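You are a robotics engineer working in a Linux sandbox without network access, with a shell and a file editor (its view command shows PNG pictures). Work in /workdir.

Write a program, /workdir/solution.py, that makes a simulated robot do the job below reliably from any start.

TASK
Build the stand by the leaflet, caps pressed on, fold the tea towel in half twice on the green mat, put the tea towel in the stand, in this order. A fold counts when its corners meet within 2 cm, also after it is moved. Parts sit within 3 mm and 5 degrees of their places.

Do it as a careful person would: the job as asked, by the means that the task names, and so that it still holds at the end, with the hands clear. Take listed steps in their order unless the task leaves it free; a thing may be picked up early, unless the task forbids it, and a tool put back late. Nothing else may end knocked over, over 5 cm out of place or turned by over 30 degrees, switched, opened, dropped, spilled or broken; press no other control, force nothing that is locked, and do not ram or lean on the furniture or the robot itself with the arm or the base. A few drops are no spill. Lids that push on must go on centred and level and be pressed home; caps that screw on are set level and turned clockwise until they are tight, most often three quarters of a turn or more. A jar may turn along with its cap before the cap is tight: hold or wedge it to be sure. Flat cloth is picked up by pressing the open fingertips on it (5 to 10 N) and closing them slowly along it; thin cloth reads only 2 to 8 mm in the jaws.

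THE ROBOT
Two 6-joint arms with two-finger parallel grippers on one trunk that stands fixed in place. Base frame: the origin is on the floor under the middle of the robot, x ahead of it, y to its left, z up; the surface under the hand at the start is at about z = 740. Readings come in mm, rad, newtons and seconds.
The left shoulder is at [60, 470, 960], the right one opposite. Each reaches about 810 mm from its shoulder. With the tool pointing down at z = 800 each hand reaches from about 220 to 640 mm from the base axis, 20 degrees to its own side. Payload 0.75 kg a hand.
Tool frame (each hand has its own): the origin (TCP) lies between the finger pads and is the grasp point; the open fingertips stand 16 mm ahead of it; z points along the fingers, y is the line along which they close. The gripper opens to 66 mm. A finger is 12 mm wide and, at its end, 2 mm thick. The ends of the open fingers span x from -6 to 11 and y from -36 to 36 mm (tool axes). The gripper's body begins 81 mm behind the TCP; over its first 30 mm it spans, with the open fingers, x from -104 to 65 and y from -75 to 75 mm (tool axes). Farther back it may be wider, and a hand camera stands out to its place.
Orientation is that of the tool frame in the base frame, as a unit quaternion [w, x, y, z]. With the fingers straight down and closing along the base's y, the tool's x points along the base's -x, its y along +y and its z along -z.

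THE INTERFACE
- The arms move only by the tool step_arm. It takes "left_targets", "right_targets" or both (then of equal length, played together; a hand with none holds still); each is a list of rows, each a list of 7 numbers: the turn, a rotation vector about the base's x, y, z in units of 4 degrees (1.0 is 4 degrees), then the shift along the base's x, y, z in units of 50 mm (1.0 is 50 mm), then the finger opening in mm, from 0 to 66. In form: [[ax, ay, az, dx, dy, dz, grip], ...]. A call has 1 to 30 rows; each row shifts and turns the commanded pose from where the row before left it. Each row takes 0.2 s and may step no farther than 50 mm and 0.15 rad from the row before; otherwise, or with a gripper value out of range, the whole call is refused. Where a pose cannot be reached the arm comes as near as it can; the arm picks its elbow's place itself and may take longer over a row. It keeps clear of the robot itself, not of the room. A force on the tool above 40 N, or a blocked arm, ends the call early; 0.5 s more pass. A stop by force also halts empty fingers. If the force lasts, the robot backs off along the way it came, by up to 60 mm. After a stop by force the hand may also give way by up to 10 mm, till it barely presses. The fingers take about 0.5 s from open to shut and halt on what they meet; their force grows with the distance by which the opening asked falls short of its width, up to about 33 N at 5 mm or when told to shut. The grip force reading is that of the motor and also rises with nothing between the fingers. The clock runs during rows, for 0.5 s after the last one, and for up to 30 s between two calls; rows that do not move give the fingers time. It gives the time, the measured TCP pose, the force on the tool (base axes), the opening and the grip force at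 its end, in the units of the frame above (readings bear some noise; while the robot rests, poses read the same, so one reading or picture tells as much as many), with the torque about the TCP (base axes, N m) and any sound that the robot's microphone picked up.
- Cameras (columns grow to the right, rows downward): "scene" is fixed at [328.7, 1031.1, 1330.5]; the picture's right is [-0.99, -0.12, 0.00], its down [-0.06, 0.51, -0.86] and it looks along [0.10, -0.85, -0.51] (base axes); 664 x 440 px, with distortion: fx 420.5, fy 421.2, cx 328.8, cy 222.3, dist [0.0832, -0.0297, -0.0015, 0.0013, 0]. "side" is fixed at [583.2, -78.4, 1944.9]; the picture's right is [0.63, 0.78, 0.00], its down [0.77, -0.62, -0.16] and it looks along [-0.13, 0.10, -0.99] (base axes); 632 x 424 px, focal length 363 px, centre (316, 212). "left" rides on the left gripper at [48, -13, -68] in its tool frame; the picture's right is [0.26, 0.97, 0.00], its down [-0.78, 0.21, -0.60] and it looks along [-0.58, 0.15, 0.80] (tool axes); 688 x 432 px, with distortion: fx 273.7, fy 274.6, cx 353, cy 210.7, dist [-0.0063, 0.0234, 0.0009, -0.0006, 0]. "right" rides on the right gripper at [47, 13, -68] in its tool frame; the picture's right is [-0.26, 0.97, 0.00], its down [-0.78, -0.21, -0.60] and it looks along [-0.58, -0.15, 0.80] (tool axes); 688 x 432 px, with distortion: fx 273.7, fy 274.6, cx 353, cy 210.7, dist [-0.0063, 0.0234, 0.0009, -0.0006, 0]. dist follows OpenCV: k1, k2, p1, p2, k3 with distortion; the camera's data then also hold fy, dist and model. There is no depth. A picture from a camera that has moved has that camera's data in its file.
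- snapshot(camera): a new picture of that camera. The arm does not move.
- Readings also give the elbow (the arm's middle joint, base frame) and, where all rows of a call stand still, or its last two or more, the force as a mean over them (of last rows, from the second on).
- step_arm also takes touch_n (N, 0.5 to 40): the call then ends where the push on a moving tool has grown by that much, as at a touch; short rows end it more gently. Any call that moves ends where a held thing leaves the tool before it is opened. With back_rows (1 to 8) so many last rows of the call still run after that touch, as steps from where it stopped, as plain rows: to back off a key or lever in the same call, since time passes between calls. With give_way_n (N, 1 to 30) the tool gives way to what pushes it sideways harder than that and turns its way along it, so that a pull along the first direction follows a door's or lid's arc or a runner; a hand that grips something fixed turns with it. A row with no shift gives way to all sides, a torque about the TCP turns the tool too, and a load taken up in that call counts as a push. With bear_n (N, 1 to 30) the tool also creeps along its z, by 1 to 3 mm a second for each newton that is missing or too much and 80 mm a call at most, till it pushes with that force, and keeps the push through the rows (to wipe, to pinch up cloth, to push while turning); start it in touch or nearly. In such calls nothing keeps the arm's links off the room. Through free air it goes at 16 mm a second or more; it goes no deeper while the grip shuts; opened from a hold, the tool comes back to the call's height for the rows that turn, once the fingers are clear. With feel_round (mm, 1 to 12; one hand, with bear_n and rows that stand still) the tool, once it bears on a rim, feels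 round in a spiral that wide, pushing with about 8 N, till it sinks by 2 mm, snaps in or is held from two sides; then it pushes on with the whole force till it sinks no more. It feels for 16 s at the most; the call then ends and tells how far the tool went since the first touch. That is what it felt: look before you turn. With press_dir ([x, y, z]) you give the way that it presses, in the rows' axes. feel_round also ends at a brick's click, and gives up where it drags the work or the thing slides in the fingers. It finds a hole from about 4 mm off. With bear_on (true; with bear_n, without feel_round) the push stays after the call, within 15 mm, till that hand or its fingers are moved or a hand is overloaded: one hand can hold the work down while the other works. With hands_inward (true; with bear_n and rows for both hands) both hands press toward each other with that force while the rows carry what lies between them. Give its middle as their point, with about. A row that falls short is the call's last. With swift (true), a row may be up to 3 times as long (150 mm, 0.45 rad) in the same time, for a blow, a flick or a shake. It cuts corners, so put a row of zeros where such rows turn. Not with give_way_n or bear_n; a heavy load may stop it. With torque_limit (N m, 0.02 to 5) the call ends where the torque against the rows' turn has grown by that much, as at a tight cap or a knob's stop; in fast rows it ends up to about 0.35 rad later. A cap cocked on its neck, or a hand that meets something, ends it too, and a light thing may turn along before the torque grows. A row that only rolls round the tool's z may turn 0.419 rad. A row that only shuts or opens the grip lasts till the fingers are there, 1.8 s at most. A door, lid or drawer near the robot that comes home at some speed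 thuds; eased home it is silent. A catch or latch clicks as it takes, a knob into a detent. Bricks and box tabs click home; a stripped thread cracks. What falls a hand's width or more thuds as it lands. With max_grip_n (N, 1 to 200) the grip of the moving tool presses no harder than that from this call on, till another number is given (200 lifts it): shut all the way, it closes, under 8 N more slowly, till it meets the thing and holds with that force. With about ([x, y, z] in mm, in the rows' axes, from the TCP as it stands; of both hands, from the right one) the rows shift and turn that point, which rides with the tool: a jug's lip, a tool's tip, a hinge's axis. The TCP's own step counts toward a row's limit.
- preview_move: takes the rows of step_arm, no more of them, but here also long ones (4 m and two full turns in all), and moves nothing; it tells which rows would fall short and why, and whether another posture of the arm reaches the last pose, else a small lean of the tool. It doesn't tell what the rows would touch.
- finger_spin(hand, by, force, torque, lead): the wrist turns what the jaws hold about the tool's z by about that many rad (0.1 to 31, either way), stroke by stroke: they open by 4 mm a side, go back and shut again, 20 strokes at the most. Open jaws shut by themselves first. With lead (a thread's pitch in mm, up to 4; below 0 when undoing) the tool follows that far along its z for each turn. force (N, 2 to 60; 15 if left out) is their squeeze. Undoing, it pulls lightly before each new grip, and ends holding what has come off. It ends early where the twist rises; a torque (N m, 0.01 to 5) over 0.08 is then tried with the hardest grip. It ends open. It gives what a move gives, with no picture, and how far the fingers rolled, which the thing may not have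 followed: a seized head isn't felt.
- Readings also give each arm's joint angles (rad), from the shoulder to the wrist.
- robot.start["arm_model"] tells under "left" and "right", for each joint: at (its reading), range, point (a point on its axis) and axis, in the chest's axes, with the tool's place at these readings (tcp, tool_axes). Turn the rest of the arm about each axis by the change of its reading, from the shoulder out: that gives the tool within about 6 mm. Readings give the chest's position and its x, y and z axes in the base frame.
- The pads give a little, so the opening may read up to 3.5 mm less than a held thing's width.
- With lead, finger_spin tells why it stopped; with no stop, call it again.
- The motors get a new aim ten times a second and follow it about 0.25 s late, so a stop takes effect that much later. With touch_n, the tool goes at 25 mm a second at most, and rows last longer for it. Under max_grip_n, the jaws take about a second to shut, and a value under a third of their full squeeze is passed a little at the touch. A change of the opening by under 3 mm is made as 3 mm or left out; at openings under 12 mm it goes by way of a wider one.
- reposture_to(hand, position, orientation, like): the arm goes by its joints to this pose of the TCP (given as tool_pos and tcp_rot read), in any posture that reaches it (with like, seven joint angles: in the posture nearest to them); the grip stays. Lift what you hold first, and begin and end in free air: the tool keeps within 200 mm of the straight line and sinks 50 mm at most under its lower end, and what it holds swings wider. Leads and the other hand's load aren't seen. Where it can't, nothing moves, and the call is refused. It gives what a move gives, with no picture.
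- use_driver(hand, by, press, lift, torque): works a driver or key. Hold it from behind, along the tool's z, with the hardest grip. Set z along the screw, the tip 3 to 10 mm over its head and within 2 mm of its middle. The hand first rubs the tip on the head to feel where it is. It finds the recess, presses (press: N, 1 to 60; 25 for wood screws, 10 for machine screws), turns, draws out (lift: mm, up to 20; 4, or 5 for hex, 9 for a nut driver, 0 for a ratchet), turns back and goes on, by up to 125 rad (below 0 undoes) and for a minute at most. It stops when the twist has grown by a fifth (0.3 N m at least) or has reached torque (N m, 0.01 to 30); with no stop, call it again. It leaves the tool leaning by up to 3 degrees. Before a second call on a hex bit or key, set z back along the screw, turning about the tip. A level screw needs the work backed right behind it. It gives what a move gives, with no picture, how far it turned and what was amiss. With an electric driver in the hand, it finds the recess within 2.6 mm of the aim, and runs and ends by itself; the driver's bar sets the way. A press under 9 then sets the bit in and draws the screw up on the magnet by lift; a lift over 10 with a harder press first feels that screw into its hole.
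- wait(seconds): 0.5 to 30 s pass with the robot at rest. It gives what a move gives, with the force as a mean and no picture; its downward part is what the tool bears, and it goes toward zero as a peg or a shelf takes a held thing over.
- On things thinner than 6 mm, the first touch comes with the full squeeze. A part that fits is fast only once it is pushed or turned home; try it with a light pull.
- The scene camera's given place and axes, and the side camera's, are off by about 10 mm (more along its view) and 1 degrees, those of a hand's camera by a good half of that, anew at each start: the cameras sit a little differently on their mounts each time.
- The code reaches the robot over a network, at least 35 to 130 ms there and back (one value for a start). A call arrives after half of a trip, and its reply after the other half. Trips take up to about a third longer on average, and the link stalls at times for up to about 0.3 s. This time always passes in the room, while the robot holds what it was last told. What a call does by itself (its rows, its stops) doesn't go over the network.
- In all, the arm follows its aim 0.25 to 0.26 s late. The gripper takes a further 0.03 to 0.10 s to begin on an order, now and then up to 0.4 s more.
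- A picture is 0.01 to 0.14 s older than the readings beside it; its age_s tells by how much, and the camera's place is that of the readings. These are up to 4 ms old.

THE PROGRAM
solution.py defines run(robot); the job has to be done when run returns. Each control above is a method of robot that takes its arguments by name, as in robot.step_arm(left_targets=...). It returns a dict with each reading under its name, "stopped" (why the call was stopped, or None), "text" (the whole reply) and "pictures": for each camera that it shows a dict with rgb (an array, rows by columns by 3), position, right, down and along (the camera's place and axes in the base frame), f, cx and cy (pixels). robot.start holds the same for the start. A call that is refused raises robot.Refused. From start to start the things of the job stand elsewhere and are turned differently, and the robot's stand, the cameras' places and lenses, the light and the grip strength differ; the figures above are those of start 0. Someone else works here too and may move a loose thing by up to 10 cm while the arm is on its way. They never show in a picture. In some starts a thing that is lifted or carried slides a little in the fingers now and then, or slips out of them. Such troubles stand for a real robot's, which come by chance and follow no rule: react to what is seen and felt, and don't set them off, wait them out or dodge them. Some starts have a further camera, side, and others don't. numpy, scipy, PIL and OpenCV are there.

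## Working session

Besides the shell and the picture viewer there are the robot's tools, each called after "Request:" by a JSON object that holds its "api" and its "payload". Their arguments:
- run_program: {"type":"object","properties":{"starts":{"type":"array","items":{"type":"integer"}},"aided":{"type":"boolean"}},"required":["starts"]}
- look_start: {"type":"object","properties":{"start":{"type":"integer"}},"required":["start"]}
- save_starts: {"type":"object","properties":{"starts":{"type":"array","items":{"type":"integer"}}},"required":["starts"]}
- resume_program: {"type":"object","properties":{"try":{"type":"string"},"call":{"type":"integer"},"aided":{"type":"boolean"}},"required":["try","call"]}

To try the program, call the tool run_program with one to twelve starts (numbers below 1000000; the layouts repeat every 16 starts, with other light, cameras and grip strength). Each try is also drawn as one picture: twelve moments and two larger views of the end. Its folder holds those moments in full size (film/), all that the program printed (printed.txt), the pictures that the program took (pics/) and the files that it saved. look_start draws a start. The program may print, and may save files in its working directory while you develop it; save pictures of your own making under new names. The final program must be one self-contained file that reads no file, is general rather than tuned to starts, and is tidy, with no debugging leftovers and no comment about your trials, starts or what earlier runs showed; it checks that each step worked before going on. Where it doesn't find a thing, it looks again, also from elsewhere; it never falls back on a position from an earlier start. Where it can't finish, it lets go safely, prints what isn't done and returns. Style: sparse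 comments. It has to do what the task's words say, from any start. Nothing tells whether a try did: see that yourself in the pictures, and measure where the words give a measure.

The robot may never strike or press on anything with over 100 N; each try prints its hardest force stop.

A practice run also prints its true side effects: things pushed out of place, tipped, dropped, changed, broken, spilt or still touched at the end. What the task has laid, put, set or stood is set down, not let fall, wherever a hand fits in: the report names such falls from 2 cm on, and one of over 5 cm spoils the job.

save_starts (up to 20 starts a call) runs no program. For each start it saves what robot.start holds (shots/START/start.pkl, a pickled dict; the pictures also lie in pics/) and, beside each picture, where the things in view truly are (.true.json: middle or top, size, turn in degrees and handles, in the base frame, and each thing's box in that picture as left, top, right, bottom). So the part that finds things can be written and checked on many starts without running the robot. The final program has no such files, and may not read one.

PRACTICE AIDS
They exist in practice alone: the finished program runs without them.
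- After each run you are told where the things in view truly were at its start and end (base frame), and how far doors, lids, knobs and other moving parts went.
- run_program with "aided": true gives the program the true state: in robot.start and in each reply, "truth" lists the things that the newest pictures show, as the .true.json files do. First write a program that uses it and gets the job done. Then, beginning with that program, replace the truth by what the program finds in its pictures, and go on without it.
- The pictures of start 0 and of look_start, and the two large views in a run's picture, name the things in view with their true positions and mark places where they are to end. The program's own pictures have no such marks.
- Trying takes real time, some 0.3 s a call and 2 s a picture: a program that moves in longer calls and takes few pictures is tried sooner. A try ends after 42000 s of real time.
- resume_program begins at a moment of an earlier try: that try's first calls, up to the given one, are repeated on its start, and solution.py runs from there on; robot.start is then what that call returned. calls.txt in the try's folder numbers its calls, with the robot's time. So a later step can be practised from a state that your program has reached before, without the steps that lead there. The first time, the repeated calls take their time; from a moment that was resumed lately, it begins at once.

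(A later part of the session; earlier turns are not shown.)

```bash
cd /workdir && cat src/h_towel.py
```

```text
# ---------------------------------------------------------------- the towel

P = dict(aside=12, ahead=18, roll=15, outside=6, taut=7, scoop2=64, hem2=45, reach=275, low=9, across2=8, roll2=0,  #dev
         lanes=((0, -100, 10), (-20, -85, 7), (20, -85, 7)), force2=10, twist=12, bite=21, rub={2: 2.0, 4: 3.5}, stop=3, switch=28, ups=(6, 9, 11), aim2=4,  #dev
         lay=((120, 238, 35, 0), (65, 208, 30, 0), (0, 183, 22, 0), (-75, 158, 12, 0), (-141, 140, 5, 0)), tamps=(),  #dev
         stops=((-15, 110, 90, 0), (-25, 20, 90, 0.18), (-15, -55, 85, 0.55), (35, -80, 65, 0.82), (78, -72, 42, 1), (82, -56, 8, 1)))  #dev
PINCH = 48.0
STAND_BOX = [list(itertools.product(np.linspace(-146, 146, 9), (-116, 116), (-12, 0)))]
BUILT_BOX = [list(itertools.product(np.linspace(-146, 146, 9), (-116, 116), (-12, WOOD_TOP)))]
HALF_WIDTH = 68.0


def over(arm, point, heading, pitch=0.0, roll=0.0):
    """The fingertips at point, the hand leaning as far as its reach asks for."""
    point = np.asarray(point, float)
    pose = frame(point, spin(toward(heading) * roll)) @ tip_pose(np.zeros(3), heading, pitch)
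    return leaned(arm, pose, point, 0.12)


def tips(arm):
    return apply(arm.pose, TIP * UP)


class Folder(Builder):
    """Folds the towel and lays it in the stand."""

    def cloth(self, shots):
        box = BUILT_BOX if self.built else STAND_BOX
        return ClothView([shot.without(box, self.stand) for shot in shots], self.mat)

    def look_over_mat(self):
        shots = []
        for arm in self.arms:
            spots = [np.array([x, self.mat[1, 3] + arm.side * 160, CLOTH]) for x in (310, 460, 600)]
            shots += [self.look(arm, spot, 0, 340, 12, 8, 'towel') for spot in spots]
            self.rest(arm)
        return self.cloth(shots)

    def lane(self):
        """The y at which the open towel lies on the mat, clear of the stand."""
        return max(self.mat[1, 3] + np.clip(-self.mat[1, 3], -15, 15), apply(self.stand, STAND_BOX[0])[:, 1].max() + 225)

    def square_towel(self, ahead):
        """Slides the open towel until it lies square, so far ahead of the mat's middle; returns its pose."""
        for attempt in range(3):
            towel, share = self.look_over_mat().whole(TOWEL)
            home = frame([self.mat[0, 3] + ahead, self.lane(), CLOTH])
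            say('TOWEL', towel[:3, 3], float(deg(bearing(towel[:, 0]))), float(share), 'home', home[:3, 3]); peek(self, 'towel')  #dev
            if share < 0.4:
                raise Trouble('the towel does not lie open')
            spots = {arm: np.array([np.clip((home - towel)[0, 3], -60, 45), arm.side * 145, 0]) for arm in self.arms}
            if attempt == 2 or max(norm(apply(home, spot) - apply(towel, spot)) for spot in spots.values()) < 16:
                return towel
            self.slide([towel, shifted(towel, max(22 - self.gap_to_base(towel), 0) * self.stand[:3, 1]), home], spots)

    def gap_to_base(self, towel):
        return apply(inverse(self.stand) @ towel, [[x, -TOWEL[1], 0] for x in (-TOWEL[0], TOWEL[0])])[:, 1].min() - 113

    def hold_down(self, arm, pose, force):
        self.travel(arm, raised(pose, 70), raised(pose, 21), height=CLOTH + 80)
        self.move(arm, pose, speed=30)
        self.move_together({arm: [pose] * 3}, speed=0, push={arm: -force * UP})

    def clear_base(self):
        """Parks the price board. A towel that reaches onto the base may cling to it, and is held down meanwhile."""
        self.survey_stand()
        towel = self.free_towel()
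        if self.gap_to_base(towel) < 5:
            spot = apply(towel, [10, 60, 0])
            self.hold_down(self.left, over(self.left, spot, self.left.natural_heading(spot), rad(10)), 12)
        self.park_board()
        peek(self, 'parked')  #dev
        self.move(self.left, raised(self.left.pose, 15), speed=60)
        self.free_hands()

    def free_towel(self):
        """Frees the far corners; returns the towel's pose."""
        for _ in range(3):
            view = self.look_over_mat()
            towel, _ = view.whole(TOWEL)
            peek(self, 'towel')  #dev
            if not any(self.free_corner(arm, view, towel) for arm in self.arms):
                return towel
        raise Trouble('a corner of the towel is caught')

    def free_corner(self, arm, view, towel):
        """Pulls the far corner on the arm's side out from under the leaflet or the tray; returns whether it had to."""
        corner = towel @ frame([TOWEL[0], arm.side * TOWEL[1], 0])
        beyond, beside = view.covered(corner, arm.side)
        say('   covered', arm.side, beyond, beside)  #dev
        if beside < 22:
            return False
        if beyond > beside:
            self.pry(arm, corner @ frame([-30, -arm.side * 20, 0]))
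        x, way = (-60, [-40, 0, 0]) if beyond > beside else (70, [0, -arm.side * 75, 0])
        self.slide([towel, towel, towel @ frame(way)], {hand: np.array([x, hand.side * 160, 0]) for hand in self.arms}, 6)
        return True

    def pry(self, arm, spot):
        """Spreads the fingers: one draws the cloth at spot back along its x, the other keeps what is beyond from following."""
        point, out, widths = spot[:3, 3], spot[:3, 0], np.linspace(12, OPEN, 15)
        upright = tip_pose(np.zeros(3), handy(arm, point, bearing(spot[:, 1])))
        pose = leaned(arm, frame(point, spin(-rad(12) * spot[:3, 1])) @ upright, point, 0.2)
        apart, push = pose[:3, 1] * np.sign(pose[:3, 1] @ out), {arm: -6 * UP}
        poses = [shifted(pose, width / 2 * apart - max(width - 34, 0) * out) for width in widths]
        self.travel(arm, shifted(poses[0], -100 * pose[:3, 2]), raised(poses[0], 14), opening=widths[0])
        self.settle(arm, within=2)
        self.move(arm, poses[0], speed=30)
        self.move_together({arm: poses[:1] * 2}, speed=0, push=push)
        say('PRY', tips(arm) - apply(arm.goal, TIP * UP), float(deg(np.arccos(-pose[2, 2])))); self.shoot(arm, 'pry')  #dev
        self.move_together({arm: poses[1:]}, speed=0, grips={arm: OPEN}, push=push)
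        say('PRY', tips(arm) - apply(arm.goal, TIP * UP)); self.shoot(arm, 'pry')  #dev
        self.move(arm, shifted(arm.pose, -20 * pose[:3, 2]), shifted(poses[-1], -100 * pose[:3, 2]), speed=80)
        self.rest(arm)

    def pinch_corner(self, arm, towel):
        """Pinches up the far corner on the arm's side; returns the hand's pitch and how far the corner is ahead of it."""
        guess = towel @ frame([TOWEL[0], arm.side * TOWEL[1], 0])
        for distance, reach in ((210, 40), (280, 70)):
            shot = self.look(arm, apply(guess, [-25, -arm.side * 25, 0]), 0, distance, 13, 12, 'corner')
            corner, share = self.cloth([shot]).corner(guess, arm.side, (50, 50), reach)
            say('CORNER', arm.name, corner[:3, 3], float(deg(bearing(corner[:, 0]))), float(share))  #dev
            if share > 0.6:
                break
        if share < 0.4:
            raise Trouble('a corner of the towel is not where it was')
        heading, inward = bearing(corner[:, 0]), -arm.side * corner[:3, 1]
        end = apply(corner, [-P['ahead'], 0, 0]) + (P['aside'] + PINCH) * inward
        pitch, ahead = least_pitch(arm, end - 8 * corner[:3, 0], heading), (corner[:3, 3] - end) @ towel[:3, 0]
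        end -= 10 * pitch * corner[:3, 0]
        start = end - (PINCH / 2 - 1) * inward
        self.travel(arm, tip_pose(start + 70 * UP, heading, pitch), tip_pose(start + 9 * UP, heading, pitch), opening=PINCH)
        self.settle(arm, within=2)
        self.move(arm, tip_pose(start - 6 * UP, heading, pitch), speed=30)
        self.move_together({arm: [tip_pose(end - 6 * UP, heading, pitch)]}, speed=12, pressing=True, grips={arm: 0})
        self.jaws(arm, 0, 2)
        say('PINCH', arm.name, float(deg(pitch)), arm.opening, arm.force, (arm.pose - arm.goal)[:3, 3])  #dev
        self.move(arm, tip_pose(end + 14 * UP, heading, pitch), speed=60)
        if arm.opening < 1:
            raise Trouble(f'the {arm.name} hand missed the towel')
        return pitch, ahead

    def far_corners(self, edge, legs, reach, tag):
        """The corners at both ends of a far edge as each hand sees them from where it is, and how well."""
        found = [self.cloth([self.shoot(arm, tag)]).corner(edge @ frame([0, arm.side * TOWEL[1], 0]), arm.side, legs, reach, 6)
                 for arm in self.arms]
        corners, shares = np.array([corner[:3, 3] for corner, _ in found]), np.array([share for _, share in found])
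        c = peek(self, tag); say('FAR', tag, corners[:, :2].ravel(), shares, *([] if c is None else ['lower', (corners - c[[0, 1]])[:, :2].ravel(), 'top', (corners - c[[3, 2]])[:, :2].ravel()]))  #dev
        return corners, shares

    def fold_lengthwise(self):
        """Lifts the towel by its far corners, lays half of it toward the robot and the other half back over it."""
        towel = self.square_towel(-42)
        holds = {arm: self.pinch_corner(arm, towel) for arm in self.arms}
        span, length = norm((self.left.goal - self.right.goal)[:2, 3]), 2 * TOWEL[0] - P['ahead']
        edge = frame([np.clip(460, *self.mat[0, 3] + [-25, 25]), self.lane() - 10, CLOTH])

        def both(*stops):
            """Each stop: where the held edge is, from where it is to end, its height and the added pitch and roll."""
            return {arm: [over(arm, apply(edge, [x - ahead, arm.side * span / 2, height]), bearing(edge[:, 0]),
                               min(pitch + rad(lean), rad(38)), arm.side * rad(roll)) for x, height, lean, roll in stops]
                    for arm, (pitch, ahead) in holds.items()}

        lift = both((135, length, 35, 0))
        self.move_together({arm: [shifted(arm.goal, [-40, 0, 120])] + lift[arm] for arm in self.arms}, speed=120)
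        for _ in range(8):
            span += 8
            self.move_together(both((135, length, 35, 0)))
            reached = (tips(self.left) - tips(self.right))[1]
            if span - reached > 4:
                break
        span = reached
        say('span', span, self.left.opening, self.right.opening); peek(self, 'hang')  #dev
        self.move_together(both(*P['lay']), speed=80)
        edge = shifted(edge, [-8, 10, 0])
        stops = (-125, 105, 10, 0), (-90, 75, 25, 0), (-40, 44, 35, 0)
        for look in range(4):
            self.move_together(both(*stops), speed=80)
            expected = apply(edge, [[0, TOWEL[1], 0], [0, -TOWEL[1], 0]])
            corners, shares = self.far_corners(edge, (16, 30), 16 if look and shares.min() > 0.45 else 40, 'edge')
            corners = np.where(shares[:, None] > 0.45, corners, expected + 6 * edge[:3, 0])
            edge = frame(corners.mean(0), rz(bearing(corners[0] - corners[1]) - np.pi / 2))
            if look and shares.min() > 0.45:
                break
            stops = (-10, 28, 28, 0),
        self.strip = edge @ frame([-HALF_WIDTH, 0, 0])
        edge = edge @ frame([1, 16, 0], rz(rad(-2.5)))
        self.move_together(both((0, 24, 5, P['roll']), (1, 8, 0, P['roll'] / 2)), speed=60)
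        self.move_together(both((1, -2, 0, 0)), speed=30)
        span += 64
        self.move_together(both((1, -2, 0, 0)), speed=20, pressing=True, grips=dict.fromkeys(self.arms, PINCH))
        say('released', edge[:2, 3], float(deg(bearing(edge[:, 0]))), *[(arm.pose - arm.goal)[:3, 3] for arm in self.arms])  #dev
        self.move_together({arm: [raised(arm.pose, 15), leaned(arm, raised(arm.goal, 130))] for arm in self.arms}, speed=80)
        peek(self, 'laid1')  #dev
        for arm in self.arms: self.look(arm, apply(edge, [-10, arm.side * 185, 0]), -0.3 * arm.side, 140, 14, 8, 'near1')  #dev
        self.free_hands()

    def slide(self, stops, spots, force=4.0):
        """Presses the fingertips on spots of the towel, {arm: spot}, and takes it, taut, through three level poses."""
        start, between, end = stops

        def poses(height, stretch, *places):
            return {arm: [over(arm, apply(place, spot + [0, arm.side * stretch, height]), 0) for place in places]
                    for arm, spot in spots.items()}

        for arm in spots:
            self.travel(arm, *poses(45, 0, start)[arm], *poses(14, 0, start)[arm], opening=0)
        self.move_together(poses(2, 0, start), speed=30)
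        self.move_together(poses(2, P['taut'], start, *[blend(between, end, share) for share in np.linspace(0, 1, 5)]),
                           speed=50, push=dict.fromkeys(spots, -force * UP))
        say('   slide', *[tips(arm) - apply(end, spot) for arm, spot in spots.items()], float(norm(tips(self.left) - tips(self.right))))  #dev
        for arm in spots:
            arm.goal = arm.pose
        self.move_together({arm: [raised(arm.pose, 15), leaned(arm, raised(arm.pose, 70))] for arm in spots}, speed=80)
        for arm in spots:
            arm.grip = OPEN
            self.rest(arm)

    def measure_end(self, arm, guess, half=HALF_WIDTH):
        """The end of the folded towel near guess, with x pointing out of it, and half its width."""
        for _ in range(2):
            spot = apply(guess, [-15, 0, 0])
            view = self.cloth([self.look(arm, spot, arm.natural_heading(spot), 280, 14, 12, 'end')])
            found = [view.corner(guess @ frame([0, side * half, 0]), side, (45, 45), 45, 18) for side in (1, -1)]
            (first, second), share = (corner[:3, 3] for corner, _ in found), min(share for _, share in found)
            say('END', arm.name, first, second, float(norm(first - second)), float(deg(bearing(first - second))) - 90, float(share)); peek(self, 'end')  #dev
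            if share > 0.5 and abs(norm(first - second) / 2 - half) < 12:
                return frame((first + second) / 2, rz(bearing(first - second) - np.pi / 2)), norm(first - second) / 2
            guess = frame((first + second) / 2, guess[:3, :3])
        raise Trouble('an end of the towel is not where it was')

    def scoop(self, arm, edge):
        """Gathers both layers at an edge, whose x points into the cloth.

        One finger pins them while the other pushes them up into a ridge; the jaws shut on that just off the mat.
        """
        opening, half_shut = P['scoop2'], P['switch']
        inward, pin = edge[:3, 0], apply(edge, [opening - P['outside'], 0, 0])
        heading = handy(arm, pin, bearing(edge[:, 1]))
        pitch, push = max(least_pitch(arm, spot, heading) for spot in (pin, edge[:3, 3])), {arm: -P['force2'] * UP}
        poses = [frame(pin, spin(np.cross(inward, UP) * rad(3.2 - 2.4 * width / opening))) @ tip_pose(-width / 2 * inward, heading, pitch)
                 for width in np.linspace(opening, half_shut, 14)]
        self.travel(arm, raised(poses[0], 50), raised(poses[0], 14), opening=opening)
        self.settle(arm, within=2)
        self.move(arm, poses[0], speed=30)
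        self.move_together({arm: poses[:1] * 3}, speed=0, push=push)
        say('PRESSED', tips(arm) - apply(arm.goal, TIP * UP), 'tilt', float(deg(arm.pose[2, 1]) * np.sign(arm.pose[:3, 1] @ inward)))  #dev
        self.move_together({arm: poses[1:]}, speed=0, grips={arm: half_shut}, push=push)
        for height in P['ups']:
            # The ridge's top can wedge at the upper end of the pads.
            self.move_together({arm: [tip_pose(pin - 9 * inward + height * UP, heading, pitch)] * 4}, speed=0, grips={arm: 18})
            self.move_together({arm: [shifted(arm.goal, step * inward) for step in np.linspace(1.5, 9, 6)]}, speed=0, grips={arm: 0})
            width = self.jaws(arm, 0, 2)
            say('SCOOP', float(height), np.r_[arm.opening, arm.force, tips(arm) - apply(arm.goal, TIP * UP)]); peek(self, 'scooped')  #dev
            if width < 6:
                break
        self.move(arm, raised(arm.goal, 10), speed=60)
        if arm.opening < 1:
            raise Trouble(f'the {arm.name} hand missed the towel')

    def fold_across(self):
        """The right hand lays the right end on the left one, which the left hand watches."""
        arm, hem = self.right, P['hem2']
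        near, half = self.measure_end(arm, self.strip @ frame([0, -TOWEL[1], 0], rz(-np.pi / 2)))
        near = near @ HALF_TURN
        self.scoop(arm, near @ frame([0, -P['across2'], 0]))
        far = near @ frame([P['reach'], 0, 0])

        def path(*stops):
            """Each stop: where the held end is from the far one, its height and the hand's roll."""
            return [over(arm, apply(far, [x - hem, -P['aim2'], height]), bearing(far[:, 0]) - np.pi / 2, 0, rad(roll))
                    for x, height, roll in stops]

        self.move(arm, *path((-225, 60, 0), (-265, 110, 0), (-235, 120, 0), (-180, 140, 0), (-130, 120, 10)), speed=80)
        far, half = self.measure_end(self.left, far)
        with contextlib.suppress(Trouble):
            self.even_out(far @ frame([0, -half, 0], rz(-np.pi / 2)), 2)
            far, half = self.measure_end(self.left, far)
        say('FAR', apply(inverse(near), far[:3, 3]), float(deg(bearing(far[:, 0]) - bearing(near[:, 0]))), arm.opening)  #dev
        watch(self, self.left, apply(far, [-25, -10, 15]), bearing(-far[:, 0]) + 0.2, 250, 45)  #dev
        roll, low = P['roll2'], P['low']
        self.move(arm, *path((-60, 80, 0), (-25, 45, roll), (-6, 24, roll), (0, 14, roll)), speed=60)
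        self.settle(arm, within=2, tries=3)
        peek(self, 'low')  #dev
        self.move(arm, *path((0, low, roll)), speed=30)
        rise = OPEN / 2 * abs(arm.goal[2, 1])
        self.move_together({arm: [raised(arm.goal, rise)]}, speed=4, grips={arm: OPEN})
        self.jaws(arm, OPEN, 2)
        peek(self, 'opened')  #dev
        self.move(arm, shifted(arm.pose, -15 * arm.pose[:3, 2]), leaned(arm, shifted(arm.goal, -70 * arm.goal[:3, 2])), speed=60)
        peek(self, 'left')  #dev
        self.folded = far @ frame([-FOLDED[1], 0, 0], rz(-np.pi / 2))

    def smooth(self):
        """The right hand holds the fold down while the left one strokes the hem flat."""
        far = self.folded @ frame([0, FOLDED[1], 0], ACROSS)
        heading = bearing(far[:, 0])
        self.watcher = None  #dev
        pin = over(self.right, apply(far, [-171, 0, 5.7]), heading - np.pi / 2, 0, rad(25))
        self.right.grip = 8
        self.hold_down(self.right, pin, 8)
        for y, start, height in P['lanes']:
            poses = [tip_pose(apply(far, [x, y, z]), heading + np.pi, rad(35))
                     for x, z in ((-20, 60), (start, 55), (start, height + 4), (start + 15, height), (-8, height), (-8, 55))]
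            self.move(self.left, *poses[:3])
            self.settle(self.left, within=2, tries=3)
            self.move(self.left, *poses[3:5], speed=40)
            say('STROKE', tips(self.left) - apply(self.left.goal, TIP * UP), tips(self.right) - apply(self.right.goal, TIP * UP))  #dev
            self.move(self.left, poses[5])
            peek(self, 'combed')  #dev
        self.move(self.left, shifted(self.left.goal, [0, 80, 60]))
        self.move(self.right, raised(self.right.pose, 15), raised(pin, 66), speed=60)
        watch(self, self.left, apply(far, [-25, -10, 15]), bearing(-far[:, 0]) + 0.2, 250, 45); peek(self, 'done'); self.watcher = None  #dev
        self.rest(self.right)

    def match_corners(self):
        for x in P['tamps']:
            self.tamp(self.left, self.folded @ frame([FOLDED[0] - x, FOLDED[1], 0]))
            watch(self, self.left, apply(self.folded, [10, 75, 15]), -np.pi / 2 + 0.2, 250, 45); peek(self, 'tamped'); self.watcher = None  #dev
        self.even_out(self.folded @ frame([*FOLDED, 0]), 4)
        watch(self, self.left, apply(self.folded, [10, 75, 15]), -np.pi / 2 + 0.2, 250, 45); peek(self, 'jogged'); self.watcher = None  #dev
        self.rest(self.left)

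    def even_out(self, corner, layers):
        """Brings the top layer up to the end of those under it, at the far corner of the left end."""
        arm, axes = self.left, corner[:3, :3]
        for attempt in range(4):
            view = self.cloth([self.look(arm, apply(corner, [-15, -10, 0]), 0, 230, 16, 4, 'open')])
            corner, share = view.corner(corner, 1, (50, 30), 40)
            corner = frame(corner[:3, 3], axes)
            end, short = view.shortfall(corner)
            say('OPEN', layers, corner[:2, 3], float(share), 'short', float(short)); peek(self, f'jog{layers}')  #dev
            if share < 0.35 or short > 40:
                raise Trouble('the layers of the towel do not lie on each other')
            if short < 6 or attempt == 3:
                break
            self.jog(arm, corner @ frame([-18, end, 0]), short, P['rub'][layers])

    def jog(self, arm, end, travel, thickness):
        """One finger stands on the mat as a stop beyond the end, along its y, and the other rubs the top layer toward it."""
        stop, heading, push = apply(end, [0, P['stop'], -1]), bearing(end[:, 0]), {arm: -8 * UP}
        widths = np.linspace(travel + 19, 16, 9)
        for pitch in rad(np.arange(0, 36, 2.5)):
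            poses = [frame(stop, spin(-end[:3, 0] * thickness / (width + 2))) @ tip_pose(-width / 2 * end[:3, 1], heading, pitch)
                     for width in widths]
            if arm.margin(poses[0]) > 0.08:
                break
        self.travel(arm, raised(poses[0], 50), raised(poses[0], 18), opening=widths[0])
        self.settle(arm, within=1.5)
        self.move(arm, poses[0], speed=30)
        self.move_together({arm: poses[:1] * 3}, speed=0, push=push)
        self.move_together({arm: poses[1:] + poses[-1:]}, speed=0, grips={arm: widths[-1]}, push=push)
        say('JOG', tips(arm) - apply(arm.goal, TIP * UP), float(deg(pitch)), arm.opening); self.shoot(arm, 'jog')  #dev
        self.move_together({arm: [raised(arm.pose, 15), raised(arm.pose, 60)]}, speed=40, grips={arm: 40})

    def tamp(self, arm, end):
        """One finger slides on the mat up to the end, against its y, and pushes back the layers that stand out."""
        heading, width = bearing(end[:, 0]), 50
        for pitch in rad(np.arange(0, 36, 2.5)):
            poses = [frame(apply(end, [0, y, 0]), spin(-end[:3, 0] * 11 / width)) @ tip_pose(-width / 2 * end[:3, 1], heading, pitch)
                     for y in (42, -6)]
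            if arm.margin(poses[1]) > 0.08:
                break
        self.travel(arm, raised(poses[0], 50), raised(poses[0], 18), opening=width)
        self.settle(arm, within=1.5)
        self.move(arm, poses[0], speed=30)
        self.move_together({arm: poses[1:]}, speed=20, push={arm: -2 * UP})
        say('TAMP', tips(arm) - apply(arm.goal, TIP * UP), float(deg(pitch))); self.shoot(arm, 'tamp'); peek(self, 'tamping')  #dev
        self.move(arm, shifted(poses[1], 8 * end[:3, 1] + 6 * UP), shifted(poses[1], 12 * end[:3, 1] + 60 * UP), speed=40)

    def find_folded(self):
        """Brings the folded towel's pose up to date: x points to its open side and y to its open end."""
        shots = [self.look(self.right, self.folded[:3, 3] + [x, 0, 0], 0.3, 340, 12, 8, 'folded') for x in (-70, 70)]
        pose, share = self.cloth(shots).whole(FOLDED)
        say('FOLDED', pose[:3, 3], float(deg(bearing(pose[:, 0]))), float(share), 'moved', (inverse(self.folded) @ pose)[:2, 3])  #dev
        if share < 0.4:
            raise Trouble('the folded towel was not found')
        self.folded = pose if pose[:3, 0] @ self.folded[:3, 0] > 0 else pose @ HALF_TURN

    def steer(self, arm, end):
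        """Presses the open fingertips on the folded towel and takes it to another level pose."""
        start, spot = self.folded, [-20, -35, 4]
        turn = wrap(bearing(end[:, 0]) - bearing(start[:, 0]))
        heading = arm.natural_heading(apply(start, spot)) - 0.2
        stops = [(apply(blend(start, end, share), spot), heading + 1.12 * share * turn) for share in np.linspace(0, 1, 5)]
        pitch = max(rad(10), *(least_pitch(arm, *stop) for stop in stops))
        poses, push = [tip_pose(*stop, pitch) for stop in stops], {arm: -P['twist'] * UP}
        self.travel(arm, raised(poses[0], 70), raised(poses[0], 16), opening=OPEN)
        self.move(arm, poses[0], speed=30)
        self.move_together({arm: poses[:1] * 2}, speed=0, push=push)
        self.folded = end
        self.move_together({arm: poses[1:]}, speed=60, push=push)
        for _ in range(2):
            short = at_height((poses[-1] - arm.pose)[:3, 3], 0)
            say('   steer', short)  #dev
            if 3 < norm(short) < 25:
                self.move_together({arm: [shifted(arm.goal, 0.8 * short)]}, speed=30, push=push)
        arm.goal = arm.pose
        self.move(arm, raised(arm.pose, 15), leaned(arm, raised(arm.pose, 120)), speed=80)

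    def take_closed_corner(self, arm):
        """Sweeps the corner where both folds meet together from its two sides."""
        corner = self.folded @ frame([*-FOLDED, 0]) @ HALF_TURN
        shot = self.look(arm, apply(corner, [-25, -25, 0]), bearing(corner[:, 0]) + 0.8, 230, 13, 12, 'closed')
        corner, share = self.cloth([shot]).corner(corner, 1, (90, 70), 40, 18)
        say('CLOSED', corner[:3, 3], float(deg(bearing(-corner[:, 0]))), float(share), 'moved', apply(inverse(self.folded), corner[:3, 3])[:2] + FOLDED)  #dev
        if share < 0.35:
            raise Trouble('the closed corner of the towel is not where it was')
        corner = corner @ frame(axes=rz(np.pi / 4))
        pose, push = tip_pose(apply(corner, [-P['bite'], 0, 0]), bearing(corner[:, 0])), {arm: -8 * UP}
        self.travel(arm, raised(pose, 50), raised(pose, 18), opening=OPEN)
        self.settle(arm, within=1.5)
        self.move(arm, raised(pose, 2), speed=30)
        self.move_together({arm: [pose] * 3}, speed=0, push=push)
        self.move_together({arm: [pose] * 27}, speed=0, grips={arm: 0}, push=push)
        self.jaws(arm, 0, 2)
        say('SCOOP3', np.r_[arm.opening, arm.force, tips(arm) - apply(arm.goal, TIP * UP)]); peek(self, 'stow')  #dev
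        self.move(arm, raised(pose, 15), speed=60)
        if arm.opening < 1:
            raise Trouble(f'the {arm.name} hand missed the towel')
        self.move(arm, shifted(pose, 11 * corner[:3, 0] + 80 * UP), speed=60)

    def stow(self):
        """Draws the towel by its closed corner over the left wall and round into the far right corner of the stand."""
        self.measure_stand()
        arm, ahead = self.right, bearing(self.stand[:, 0])
        way = np.pi / 2 + 0.7 * max(ahead, 0)
        self.find_folded()
        self.steer(arm, frame(at_height(apply(self.stand, [-5, DOWEL_Y, 0]) + 190 * toward(way), CLOTH), rz(way - rad(55))))
        peek(self, 'steered')  #dev
        self.take_closed_corner(arm)
        first = heading_of(arm.goal)
        turn = wrap(ahead - np.pi / 4 - first)
        watch(self, self.left, apply(self.stand, [-10, 130, 20]), -1.2, 400, 45)  #dev
        self.move(arm, *[tip_pose(apply(self.stand, stop), first + share * turn, rad(5)) for *stop, share in P['stops']], speed=60)
        peek(self, 'stow')  #dev
        self.move_together({arm: [raised(arm.goal, 1)] * 8}, speed=0, grips={arm: 50})
        self.move(arm, raised(arm.goal, 110), speed=80)
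        peek(self, 'stowed'); self.watcher = None; self.rest(self.left)  #dev

    def tidy(self):
        """Slides the towel in the stand until its open side is clear of the wall."""
        arm, place = self.right, self.stand @ frame([4, -10, 1], ACROSS)
        for attempt in range(3):
            shots = [self.look(arm, self.stand[:3, 3], bearing(self.stand[:, 0]) + turn, 330, 16, 8, 'stowed') for turn in (1.3, -0.2)]
            self.folded, share = find_towel_in(self.stand, shots)
            corners = apply(inverse(self.stand) @ self.folded, [[FOLDED[0], side * FOLDED[1], 0] for side in (-1, 1)])
            say('INSIDE', (inverse(self.stand) @ self.folded)[:2, 3], float(deg(bearing((inverse(self.stand) @ self.folded)[:, 0]))), float(share), corners[:, :2].ravel()); peek(self, 'tidy')  #dev
            if share < 0.3:
                raise Trouble('the towel does not lie in the stand')
            if (np.abs(corners[:, :2]) < [112, 69 + 8 * attempt]).all():
                self.rest(arm)
                return
            self.steer(arm, place)
        raise Trouble('the towel does not lie clear of the walls')
```

```bash
cd /workdir && cat src/g_build.py src/i_run.py
```

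```text
# ---------------------------------------------------------------- building the stand

MIDDLE = np.array([430.0, 0.0, CLOTH])
ACROSS = rz(np.pi / 2)
LEAFLET = [(LONG, frame([0, -DOWEL_Y, 0])), (LONG, frame([0, DOWEL_Y, 0])),
           (SHORT, frame([DOWEL_X, 0, 11], ACROSS)), (SHORT, frame([-DOWEL_X, 0, 11], ACROSS)),
           (LONG, frame([0, -DOWEL_Y, 22])), (LONG, frame([0, DOWEL_Y, 22])),
           (SHORT, frame([DOWEL_X, 0, 33], ACROSS)), (SHORT, frame([-DOWEL_X, 0, 33], ACROSS)),
           (BOARD, frame([DOWEL_X, 0, 44], ACROSS))]
CAP_SEATS = np.array([[-DOWEL_X, y, SLATS_TOP + CAP_HEIGHT / 2] for y in (-DOWEL_Y, DOWEL_Y)])
CARRY = {'left': TABLE + 50, 'right': BASE + WOOD_TOP + 22}
LEFT_VIEWS = ((300, 420, 5), (410, 330, 5), (520, 430, 5), (640, 350, 12), (750, 400, 25))
RIGHT_VIEWS = ((330, -430, 5), (500, -380, 5))
LEFT_SIDE, RIGHT_SIDE, BOTH_SIDES = ((200, 60), (900, 780)), ((180, -780), (820, -100)), ((180, -780), (900, 780))
PECKS = np.array([[0, 0, 0], [0, 0, 0], [0, 2, 0], [0, -2, 0], [-2, 0, 0], [2, 0, 0]])


def spine(bar, pose):
    return apply(pose, np.linspace(*bar.holes, 40)[2:-2])


def side_lean(arm, pose):
    """How far the hand has to lean across a slat at pose to reach it."""
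    grip = leaned(arm, tool_pose(pose[:3, 3] + TIP * UP, bearing(pose[:, 0])), pose[:3, 3], margin=0.03)
    return np.arcsin(abs(grip[2, 1]))


class Builder(Hands):
    """Puts the stand together. The left hand passes the parts to the right one by laying them on the mat."""

    def __init__(self, robot):
        super().__init__(robot)
        self.mat = self.swap = self.stand = self.board = None
        self.slats, self.caps, self.built, self.capped = [], [], [], []
        self.troubled, self.misses = False, 0
        self.trials = []  #dev

    def prepare(self):
        shots = []
        for arm in self.arms:
            self.resync(arm, tool_pose(arm.shoulder + [260, 0, 40], 0))
        for arm in self.arms:
            for pose in calibration_poses(arm, MIDDLE):
                self.move(arm, pose)
                shots.append(self.shoot(arm, 'cal'))
            self.rest(arm)
        if calibrate(self.arms, shots, MIDDLE) > 1:
            raise Trouble('the hand cameras could not be calibrated')
        self.mat = find_mat(shots)
        self.swap = np.array([self.mat[0, 3] - 154, 0.3 * self.mat[1, 3], TABLE])

    def survey(self, arm, views):
        return [self.look(arm, np.array([x, y, TRAY]), 0, 370, 10, tilt, 'survey') for x, y, tilt in views]

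    def survey_parts(self):
        """Finds the loose slats and caps; after a trouble they may lie anywhere."""
        shots, region = self.survey(self.left, LEFT_VIEWS), BOTH_SIDES if self.troubled else LEFT_SIDE
        for arm, views in zip(self.arms, ((), RIGHT_VIEWS)) if self.troubled else ():
            shots += self.survey(arm, [(x, arm.side * 130, 8) for x in (600, 450, 300)] + list(views))
            self.rest(arm)
        fitted = [apply(spot, points) for bar, spot in self.built for points in bar.shape.corners]
        shots = [shot.without(fitted + [seat + points for seat in CAP_SEATS for points in CAP], self.stand) for shot in shots]
        self.slats, self.caps = find_slats(shots, *region), find_caps(shots, *region)
        say('SLATS', *['%s(%d,%d,%d)%.2f' % (bar.name[0], *pose[:3, 3], merit) for bar, pose, merit in self.slats], np.array(self.caps).ravel())  #dev

    def nearer_arm(self, spot):
        return self.left if spot[1] > -20 else self.right

    def survey_stand(self):
        shots = self.survey(self.right, RIGHT_VIEWS)
        pose, reds = find_stand(shots, self.mat, SLAT_HEIGHT * (len(self.built) // 2), *RIGHT_SIDE)
        if reds < 0.3:
            raise Trouble('the base of the stand was not found')
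        self.stand = pose
        return shots

    def stand_shape(self):
        corners = [apply(spot, block) for bar, spot in self.built for block in bar.shape.blocks]
        return stand_shape([(pair.min(0), pair.max(0)) for pair in corners] + [(seat - 11, seat + 11) for seat in self.capped])

    def measure_stand(self, bar=None, held=None):
        """Brings the stand's pose up to date from two close views."""
        for _ in range(2):
            ahead = bearing(self.stand[:, 0])
            shots = [self.look(self.right, apply(self.stand, spot), ahead + turn, 270, 12, tilt, 'stand')
                     for spot, turn, tilt in (([-100, 60, 0], -0.2, 16), ([100, -60, 0], 1.5, 18))]
            if bar:
                shots = [shot.without(bar.shape.corners, shot.tool @ held) for shot in shots]
            shape = self.stand_shape()
            pose = search(shape, self.stand, shots, np.array([6, 6, 0, 0, 0, 2]))
            pose, support = fit(shape, pose, shots, np.array([3, 3, 1, 0.1, 0.1, 1]))
            say('STAND', pose[:3, 3], float(deg(bearing(pose[:, 0]))), support, 'moved', (inverse(self.stand) @ pose)[:3, 3], deg(turn_of(inverse(self.stand) @ pose)))  #dev
            keep('stand', self.calls, pose, len(self.built))  #dev
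            if support > 0.6:
                self.stand = pose
                return shots
            self.survey_stand()
        raise Trouble('the stand was not found')

    def check_stand(self, bar, held):
        """One more look at the stand, with the hand turned as it is for a long slat."""
        shot = self.look(self.right, apply(self.stand, [-100, 60, 0]), bearing(self.stand[:, 0]) - 0.2, 230, 12, 16, 'check')
        shot = shot.without(bar.shape.corners, shot.tool @ held)
        pose, support = fit(self.stand_shape(), self.stand, [shot], np.array([1, 1, 0.1, 0.05, 0.05, 0.3]))
        say('   check', support, (inverse(self.stand) @ pose)[:3, 3])  #dev
        if support < 0.5 or norm((pose - self.stand)[:2, 3]) > 2:
            self.measure_stand(bar, held)
        elif bar is LONG:
            self.stand = pose

    def measure(self, arm, bar, guess):
        """The pose of the bar that lies nearest to guess."""
        for _ in range(3):
            centre, shots = apply(guess, [0, 0, SLAT_HEIGHT]), []
            for distance, tilt in ((190, 9), (250, 20)):
                shots.append(self.look(arm, centre, handy(arm, centre, bearing(guess[:, 1])), distance, tilt=tilt, tag='bar'))
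                if bar is BOARD:
                    found = [find_board(shots[-1], guess)]
                else:
                    found = [slat[1:] for slat in find_slats(shots, centre[:2] - 220, centre[:2] + 220) if slat[0] is bar]
                found = [option for option in found if norm(option[0][:2, 3] - centre[:2]) < 130]
                pose, merit = min(found or [(guess, 0)], key=lambda option: norm(option[0][:2, 3] - centre[:2]))
                say('BAR', bar.name, pose[:3, 3], float(deg(bearing(pose[:, 0]))), float(merit), len(found))  #dev
                if merit > (0.55 if bar is BOARD else 0.7):
                    break
            if merit < 0.45:
                break
            if norm(pose[:2, 3] - centre[:2]) < 20:
                return pose
            guess = pose
        raise Trouble(f'a {bar.name} is not where it was')

    def take(self, arm, bar, pose):
        """Grips a bar in its middle; returns its pose in the hand."""
        tips = apply(pose, [0, 0, SIGN_TOP - 22 if bar is BOARD else 3.5])
        grip = tool_pose(tips + TIP * UP, handy(arm, tips, bearing(pose[:, 0])))
        grip = leaned(arm, grip, tips, margin=0.03)
        grip = raised(grip, 6 * np.abs(grip[2, :2]).sum())
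        width = self.grasp(arm, grip, 22 if bar is BOARD else 32)
        say('TAKE', arm.name, bar.name, width, (inverse(arm.pose) @ pose)[:3, 3], deg(np.arcsin(grip[2, :2])))  #dev
        if abs(width - (7 if bar is BOARD else 17)) > 2.5:
            self.let_go(arm)
            raise Trouble(f'the {arm.name} hand missed a {bar.name}')
        return squared(inverse(arm.pose) @ pose)

    def put(self, arm, held, pose, height, *by_way_of):
        """Sets the held thing down at pose, carrying it at the given height."""
        tool = pose @ inverse(held)
        self.travel(arm, *by_way_of, raised(tool, height - pose[2, 3]), raised(tool, 20), height=height + (tool - pose)[2, 3])
        self.lower(arm, tool)
        self.let_go(arm)

    def lay_on_swap(self, arm, held):
        pose = frame(self.swap, rz(np.sign(held[0, 0]) * arm.side * np.pi / 2))
        clear_of_leaflet = shifted(arm.goal, [min(self.mat[0, 3] + 20 - arm.goal[0, 3], 0), 0, CARRY[arm.name] + held[2, 3] - arm.goal[2, 3]])
        self.put(arm, held, pose, CARRY[arm.name], *[clear_of_leaflet] * (arm is self.left))
        return pose

    def park_board(self):
        """Takes the price board out between the dowels to a bare spot of the table."""
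        arm, shots = self.right, self.survey_stand()
        pose = self.measure(arm, BOARD, self.stand @ frame(axes=ACROSS) if self.board is None else self.board)
        footprint = [[x, y, 0] for x in range(-120, 121, 10) for y in (-20, 0, 20)]
        spots = [raised(self.stand @ frame([x, y, 0]), TABLE - BASE) for x, y in ((0, -190), (40, -190), (80, -190), (0, -170))]
        spot = max(spots, key=lambda spot: min(share_of(WOOD, apply(spot, footprint), shots), 0.95))
        held = self.take(arm, BOARD, pose)
        spot = spot if held[0, 0] < 0 else spot @ HALF_TURN
        between = np.abs(apply(inverse(self.stand) @ pose, BOARD.holes)[:, 0]).max() < 70
        height = BASE + 12 if between else CARRY[arm.name]
        gate = at_height(spots[0][:3, 3], height + held[2, 3])
        try:
            self.put(arm, held, spot, height, *(frame(gate, tool[:3, :3]) for tool in (arm.goal, spot @ inverse(held))))
        finally:
            level = BASE if apply(inverse(self.stand), arm.goal[:3, 3])[1] > -113 else TABLE
            self.board = frame(at_height(arm.goal[:3, 3], level), rz(bearing((arm.goal @ held)[:, 0])))
        self.measure_stand()

    def bring_near(self, arm, bar, pose):
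        """Rakes a slat toward the robot with the shut fingers until it can be gripped, as far as the table is bare."""
        centre, heading = pose[:3, 3], arm.natural_heading(pose[:3, 3])
        ahead = toward(heading + wrap(bearing(pose[:, 1]) - heading, np.pi))
        shot, by = self.look(arm, centre - 125 * ahead, heading, 260, 4, 4, 'lane'), -20 * ahead
        while norm(by) < 120 and side_lean(arm, shifted(pose, by)) > rad(11):
            lane = apply(shifted(pose, by - 20 * ahead - SLAT_HEIGHT * UP), np.linspace(*bar.holes * [1.1, 1, 1], 40))
            if share_of(WOOD, lane, [shot]) < 0.93:
                break
            by -= 5 * ahead
        points = [centre + 16 * ahead + 3 * UP + share * by for share in (0, 0.3, 0.6, 1)]
        hook = [tip_pose(point, heading, least_pitch(arm, point, heading, 0.08, 45)) for point in points]
        self.travel(arm, raised(hook[0], 45), raised(hook[0], 18), opening=0)
        self.settle(arm, within=2)
        self.move_together({arm: hook[:1]}, speed=30, push={arm: -2 * UP})
        say('DRAG', centre, by, apply(arm.pose, TIP * UP) - apply(arm.goal, TIP * UP), arm.force); self.shoot(arm, 'rake')  #dev
        self.move_together({arm: hook[1:]}, speed=40, push={arm: -2 * UP})
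        self.move(arm, raised(shifted(hook[-1], 6 * ahead), 50), speed=100)
        self.jaws(arm, OPEN)
        return shifted(pose, by)

    def pass_slat(self, bar):
        """Lays a slat of that kind where the right hand takes it: a stray one first, else the nearest."""
        if not any(slat[0] is bar for slat in self.slats):
            self.survey_parts()
        ranks = {k: (merit < 0.75, pose[1, 3] > 130, norm(pose[:2, 3] - self.left.shoulder[:2]))
                 for k, (kind, pose, merit) in enumerate(self.slats) if kind is bar}
        if not ranks:
            raise Trouble(f'no {bar.name} was found')
        pose = self.slats.pop(min(ranks, key=ranks.get))[1]
        if norm(pose[:2, 3] - self.swap[:2]) < 30:
            return pose
        arm = self.nearer_arm(pose[:3, 3])
        pose = self.measure(arm, bar, pose)
        for _ in range(3):
            if side_lean(arm, pose) < rad(17):
                break
            pose = self.measure(arm, bar, self.bring_near(arm, bar, pose))
        pose = self.lay_on_swap(arm, self.take(arm, bar, pose))
        self.rest(arm)
        return pose

    def take_to_mount(self, bar, guess):
        """The right hand takes a bar; returns its exact pose in the hand and a picture of it there."""
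        arm = self.right
        pose = self.measure(arm, bar, guess)
        if pose[:3, 0] @ guess[:3, 0] < 0:
            pose = pose @ HALF_TURN
        held = self.take(arm, bar, pose)
        shot = self.shoot(arm, 'ref')
        pose, support = fit(bar.shape, shot.tool @ held, [shot], np.array([0.01, 1, 0.1, 0.1, 0.1, 0.5]))
        held = inverse(shot.tool) @ pose
        say('HELD', held[:3, 3], float(deg(wrap(bearing(held[:, 0]), np.pi))), deg(held[2, :2]), support)  #dev
        if support < 0.3 and bar is not BOARD:
            raise Trouble(f'a {bar.name} does not lie in the hand as it should')
        return held, shot

    def wiggle(self, arm, held, depth, bias):
        """Sinks by depth while the ends of the held bar wander, so that each hole passes over its dowel."""
        start, rows = arm.goal, []
        for k in range(1, 41):
            wrist = frame(-HAND * UP, spin(held[:3, 1] * rad(0.65) * np.sin(np.pi * k / 10))) @ frame(HAND * UP)
            swing = held @ frame(axes=rz(rad(1.3) * np.sin(np.pi * k / 4))) @ inverse(held)
            rows.append(arm.reading_for(raised(start, -depth * k / 40) @ wrist @ swing) + bias)
        arm.goal = raised(start, -depth)
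        return self.send({arm: rows})

    def mount(self, bar, spot, held, before):
        """Threads the held bar on its dowels, the taller one first, and lowers it; False if it is still in the hand."""
        arm, ends = self.right, bar.holes * [1, 1, 0]
        tool = self.stand @ spot @ inverse(held)
        if bar is not BOARD and tool[:3, 0] @ toward(handy(arm, tool[:3, 3], heading_of(tool))) > 0:
            spot = spot @ HALF_TURN
        tops = np.where(apply(spot, ends)[:, 0] > 0, WOOD_TOP, RED_TOP)

        def pivot(tag):
            return pivot_in_hand(before, self.shoot(arm, tag), bar, held)

        def heights(angle):
            return apply(inverse(self.stand) @ arm.pose @ pivoted(held, angle), ends)[:, 2]

        self.check_stand(bar, held)
        place = self.stand @ shifted(spot, PECKS[self.misses % len(PECKS)])
        aim = raised(place, tops.max() - spot[2, 3]) @ inverse(held)
        self.travel(arm, raised(aim, 20), height=aim[2, 3] + 20)
        bias, (angle, slid) = self.home_in(arm, raised(aim, 6), within=0.55), pivot('hover')
        seat = raised(arm.goal, (place @ inverse(held) - arm.goal)[2, 3])
        at = (apply(inverse(self.stand) @ arm.pose @ held, ends) - apply(spot, ends))[:, :2].ravel()  #dev
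        if slid:
            say('SLID')  #dev
            self.move(arm, raised(aim, 30))
            return False
        for top in np.unique(tops)[::-1]:
            stopped = self.wiggle(arm, held, heights(angle)[tops == top].max() - top + 6, bias)
            if not stopped and heights(angle).min() > top - 4.5 and bar is not LONG:
                self.press(arm, [6, 10], aim[2, 3] - 4)
            angle, _ = pivot('engaged')
            say('PECK', bar.name, self.misses, heights(angle) - tops, float(deg(angle)), at, (apply(inverse(self.stand) @ arm.pose @ held, ends) - apply(spot, ends))[:, :2].ravel(), arm.force)  #dev
            if stopped or heights(angle)[tops == top].max() > top - 2:
                self.misses += 1
                self.move(arm, raised(arm.goal, aim[2, 3] + 35 - arm.goal[2, 3]), speed=60)
                if arm.force[2] > -5.5 or abs(pivot('lifted')[0]) < rad(6):
                    return False
                self.move(arm, raised(aim, -6), speed=60)
                break
        else:
            self.sink(arm, [raised(seat, -2)], bias, 3.0)
            if heights(angle).mean() > spot[2, 3] + 2:
                self.press(arm, [6, 10], seat[2, 3] + 1)
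        say('SEAT', heights(0) - spot[2, 3], arm.force, (inverse(self.stand @ spot) @ arm.pose @ held)[:3, 3])  #dev
        seated = heights(0).mean() < spot[2, 3] + 4
        if bar is BOARD and not seated:
            self.misses += 1
            self.move(arm, raised(arm.goal, aim[2, 3] + 35 - arm.goal[2, 3]), speed=60)
            return False
        self.let_go(arm)
        if not seated:
            raise Trouble(f'a {bar.name} sticks on its dowels')
        return True

    def add(self, count):
        """Puts on the part that the leaflet has after so many others."""
        bar, spot = LEAFLET[count]
        if len(self.built) == count:
            self.misses = 0
            guess = self.board if bar is BOARD else self.pass_slat(bar)
            for _ in range(10):
                held, before = self.take_to_mount(bar, guess)
                if self.mount(bar, spot, held, before):
                    break
                if bar is BOARD:
                    self.put(self.right, held, self.right.taken @ held, CARRY['right'])
                else:
                    guess = self.lay_on_swap(self.right, held)
                self.measure_stand()
            else:
                raise Trouble(f'a {bar.name} does not go on its dowels')
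            self.built.append((bar, spot))
        shots = self.measure_stand()
        share = share_of(bar.colour, spine(bar, self.stand @ spot), shots)
        _, support = fit(bar.shape, self.stand @ spot, shots, np.array([1, 1, 1, 0.1, 0.1, 0.3]))
        say('BUILT', len(self.built), float(share), float(support), 'call', self.calls)  #dev
        if support + 0.3 * share < 0.58:
            self.built.pop()
            raise Trouble(f'a {bar.name} is not in its place')

    def measure_cap(self, arm, spot):
        for _ in range(3):
            heading = arm.natural_heading(spot)
            shots = [self.look(arm, spot, heading, 160, 14, 12, 'cap')]
            found = find_caps(shots, spot[:2] - 130, spot[:2] + 130)
            if not found:
                break
            aimed, spot = spot, min(found, key=lambda cap: norm(cap - spot))
            if norm(aimed - spot) < 25:
                shots.append(self.look(arm, spot, heading - arm.side * 0.5, 190, 14, 38, 'cap'))
                pose, overlap = cap_pose(shots, spot)
                say('CAP', pose[:3, 3], pose[:3, 2], overlap)  #dev
                if overlap > 0.8:
                    return pose
        raise Trouble('a cap is not where it was')

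    def take_cap(self, arm, pose, grip):
        width = self.grasp(arm, grip, 38)
        say('TAKE cap', width, (inverse(arm.pose) @ pose)[:3, 3], deg(np.arcsin(grip[2, :2])))  #dev
        if not 19 < width < 25:
            self.let_go(arm)
            raise Trouble(f'the {arm.name} hand missed a cap')
        held = inverse(arm.pose) @ pose
        held[1, 3] = 0
        return held

    def take_upright_cap(self, arm, pose):
        tips = pose[:3, 3] - 4.5 * UP
        grip = leaned(arm, tool_pose(tips + TIP * UP, arm.natural_heading(tips)), pose[:3, 3] + 3 * UP, margin=0.01)
        return self.take_cap(arm, frame(pose[:3, 3], rz(heading_of(grip))), grip)

    def put_cap(self, arm, held, tool):
        """Sets the held cap down at the place of tool, with the hand turned that way; it rights itself from a small tilt."""
        axes, heading = (tool @ held)[:3, :3], arm.natural_heading(arm.goal[:3, 3])
        place = frame(tool[:3, 3] - (np.concatenate(CAP) @ axes[2]).min() * UP, axes)
        nearer = arm.shoulder + min(norm((arm.goal[:3, 3] - arm.shoulder)[:2]), 500) * toward(heading)
        self.put(arm, held, place, CARRY[arm.name] + 5, tool_pose(at_height(nearer, CARRY[arm.name] + 20), heading))
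        return place[:3, 3]

    def turn_cap(self, arm, pose):
        """Takes a cap that is not upright with the hand leaning one way and sets it down leaning the other."""
        centre, head = pose[:3, 3], pose[:3, 2]
        heading = bearing(head) if head[2] > -0.9 else arm.natural_heading(centre)
        way = np.sign(toward(heading) @ toward(handy(arm, centre, heading)))
        grip = tool_pose(centre, handy(arm, centre, heading), -way * rad(33))
        held = self.take_cap(arm, pose, leaned(arm, shifted(grip, -9 * grip[:3, 2]), centre, margin=0.03))
        return self.put_cap(arm, held, tool_pose(self.swap + [0, arm.side * 100 * (way < 0), 0], -arm.side * np.pi / 2, way * rad(35)))

    def pass_cap(self):
        """Stands a cap where the right hand takes it."""
        if not self.caps:
            self.survey_parts()
        if not self.caps:
            raise Trouble('no cap was found')
        self.caps.sort(key=lambda spot: norm(spot - self.swap))
        spot = self.caps.pop(0)
        arm = self.nearer_arm(spot)
        for _ in range(4):
            pose = self.measure_cap(arm, spot)
            if pose[2, 2] > 0.9:
                break
            spot = self.turn_cap(arm, pose)
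        else:
            raise Trouble('a cap does not stand upright')
        spot = pose[:3, 3]
        if norm((spot - self.swap)[:2]) > 35:
            held = self.take_upright_cap(arm, pose)
            spot = self.put_cap(arm, held, tool_pose(self.swap, arm.natural_heading(self.swap), min(np.arccos(-held[2, 2]), rad(22))))
        self.rest(arm)
        return spot

    def over_dowel(self, seat, held):
        """The tool's pose in which the held cap stands on top of that seat's dowel."""
        arm = self.right
        for again in (False, True):
            if again:
                self.measure_stand()
            top = apply(self.stand, at_height(seat, RED_TOP))
            heading = arm.natural_heading(top)
            shot = self.look(arm, top, heading, 125, 14, 10, 'stub')
            stub, overlap = match(STUB, frame(top), [shot], [red_near(shot, top - 5 * UP, 12)], [2, 2, 0, 0])
            if overlap > 0.7:
                break
        cap = shot.tool @ held
        seen, covers = match(CAP, cap, [shot], [red_near(shot, cap[:3, 3], 15)], [1, 1, 0, 0])
        say('STUB', stub[:3, 3] - top, overlap, 'in hand', (inverse(cap) @ seen)[:3, 3], covers)  #dev
        if overlap < 0.7 or covers < 0.75 or norm((seen - cap)[:3, 3]) > 4:
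            raise Trouble('a cap or its dowel is not where it was')
        return frame(stub[:3, 3] + CAP_HEIGHT / 2 * UP, rz(heading - arm.side * CAMERA_TURN)) @ inverse(seen) @ shot.tool

    def set_cap(self, seat):
        """Fetches a cap and feels it onto its dowel. It is only let go once it has sunk."""
        arm = self.right
        held = self.take_upright_cap(arm, self.measure_cap(arm, self.pass_cap()))
        for _ in range(3):
            aim = self.over_dowel(seat, held)
            aim = shifted(aim, self.trials.pop(0) if self.trials else np.zeros(3))  #dev
            self.move(arm, raised(aim, 22))
            bias = self.home_in(arm, raised(aim, 5), within=0.5)
            self.sink(arm, [raised(arm.goal, -4)], bias, 1.0)
            say('   touch', (arm.pose - aim)[:3, 3], arm.force); t = self.clock  #dev
            felt = self.send({arm: [arm.aim] * 3}, bear_n=8, feel_round=4, press_dir=[0, 0, -1])
            say('CAPSUNK', self.clock - t, (arm.pose - aim)[:3, 3], arm.opening, felt)  #dev
            if arm.pose[2, 3] < aim[2, 3] - 3.5 or self.snaps > len(self.capped):
                self.let_go(arm)
                return
            self.move(arm, raised(arm.goal, 30), speed=60)
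        raise Trouble('a cap does not go on its dowel')

    def cap_on(self, seat):
        """The middle of the cap on that seat's dowel, if there is one."""
        try:
            centre = self.measure_cap(self.right, apply(self.stand, seat))[:3, 3]
        except Trouble:
            return None
        say('CAPPED', centre - apply(self.stand, seat))  #dev
        return centre if norm(centre - apply(self.stand, seat)) < 18 else None

    def add_cap(self, seat):
        """Each cap snaps once as it goes home."""
        arm = self.right
        if not self.troubled or self.cap_on(seat) is None:
            self.set_cap(seat)
        if self.cap_on(seat) is None:
            raise Trouble('a cap did not stay on its dowel')
        if self.snaps == len(self.capped):
            head = apply(self.stand, seat + CAP_HEIGHT / 2 * UP)
            above = tool_pose(head + (TIP + 3) * UP, arm.natural_heading(head))
            self.travel(arm, raised(above, 40), raised(above, 14), opening=0)
            self.settle(arm, within=1.5, tries=3)
            self.follow({arm: [above]}, speed=30)
            self.press(arm, [5, 8, 12, 16, 20, 25, 30] if self.snaps == len(self.capped) else [], 0)
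            say('PROUD', apply(inverse(self.stand) @ arm.pose, TIP * UP)[2] - SLATS_TOP - CAP_HEIGHT)  #dev
            self.move(arm, raised(arm.pose, 40), speed=60)
            self.jaws(arm, OPEN)
        if self.snaps == len(self.capped):
            raise Trouble('a cap is not home')
        self.capped.append(seat)
        self.measure_stand()


# ---------------------------------------------------------------- the whole job

class Job(Folder):
    def steps(self):
        steps = [('calibrating the hands', self.prepare), ('clearing the base', self.clear_base), ('making room', self.make_room)]
        steps += [(f'part {count + 1} of the stand', functools.partial(self.add, count)) for count in range(len(LEAFLET))]
        steps += [(f'cap {count + 1}', functools.partial(self.add_cap, seat)) for count, seat in enumerate(CAP_SEATS)]
        return steps + [('the first fold', self.fold_lengthwise), ('the second fold', self.fold_across),
                        ('smoothing the hem', self.smooth), ('matching the corners', self.match_corners),
                        ('putting the towel in the stand', self.stow), ('laying it flat there', self.tidy)]

    def make_room(self):
        self.square_towel(22)
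        self.free_hands()

    def attempt(self, step):
        """Runs a step; returns what went wrong, if anything did."""
        try:
            step()
        except (Trouble, self.robot.Refused) as trouble:
            say('TROUBLE', self.calls, trouble, '|', *[f.name for f in traceback.extract_tb(trouble.__traceback__)[1:]]); peek(self, 'trouble')  #dev
            return trouble
        return None

    def work(self, steps):
        for done, (name, step) in enumerate(steps):
            for self.troubled in (False, True, True, True):
                trouble = self.attempt(step)
                if trouble is None:
                    break
                self.slats, self.caps = [], []
                self.attempt(self.free_hands)
            else:
                print(f'Stopped at {name}: {trouble}. Not done: {", ".join(name for name, _ in steps[done:])}.')
                return
            checkpoint(self, name)  #dev


def run(robot):
    job = Job(robot)
    job.work(job.steps())
```

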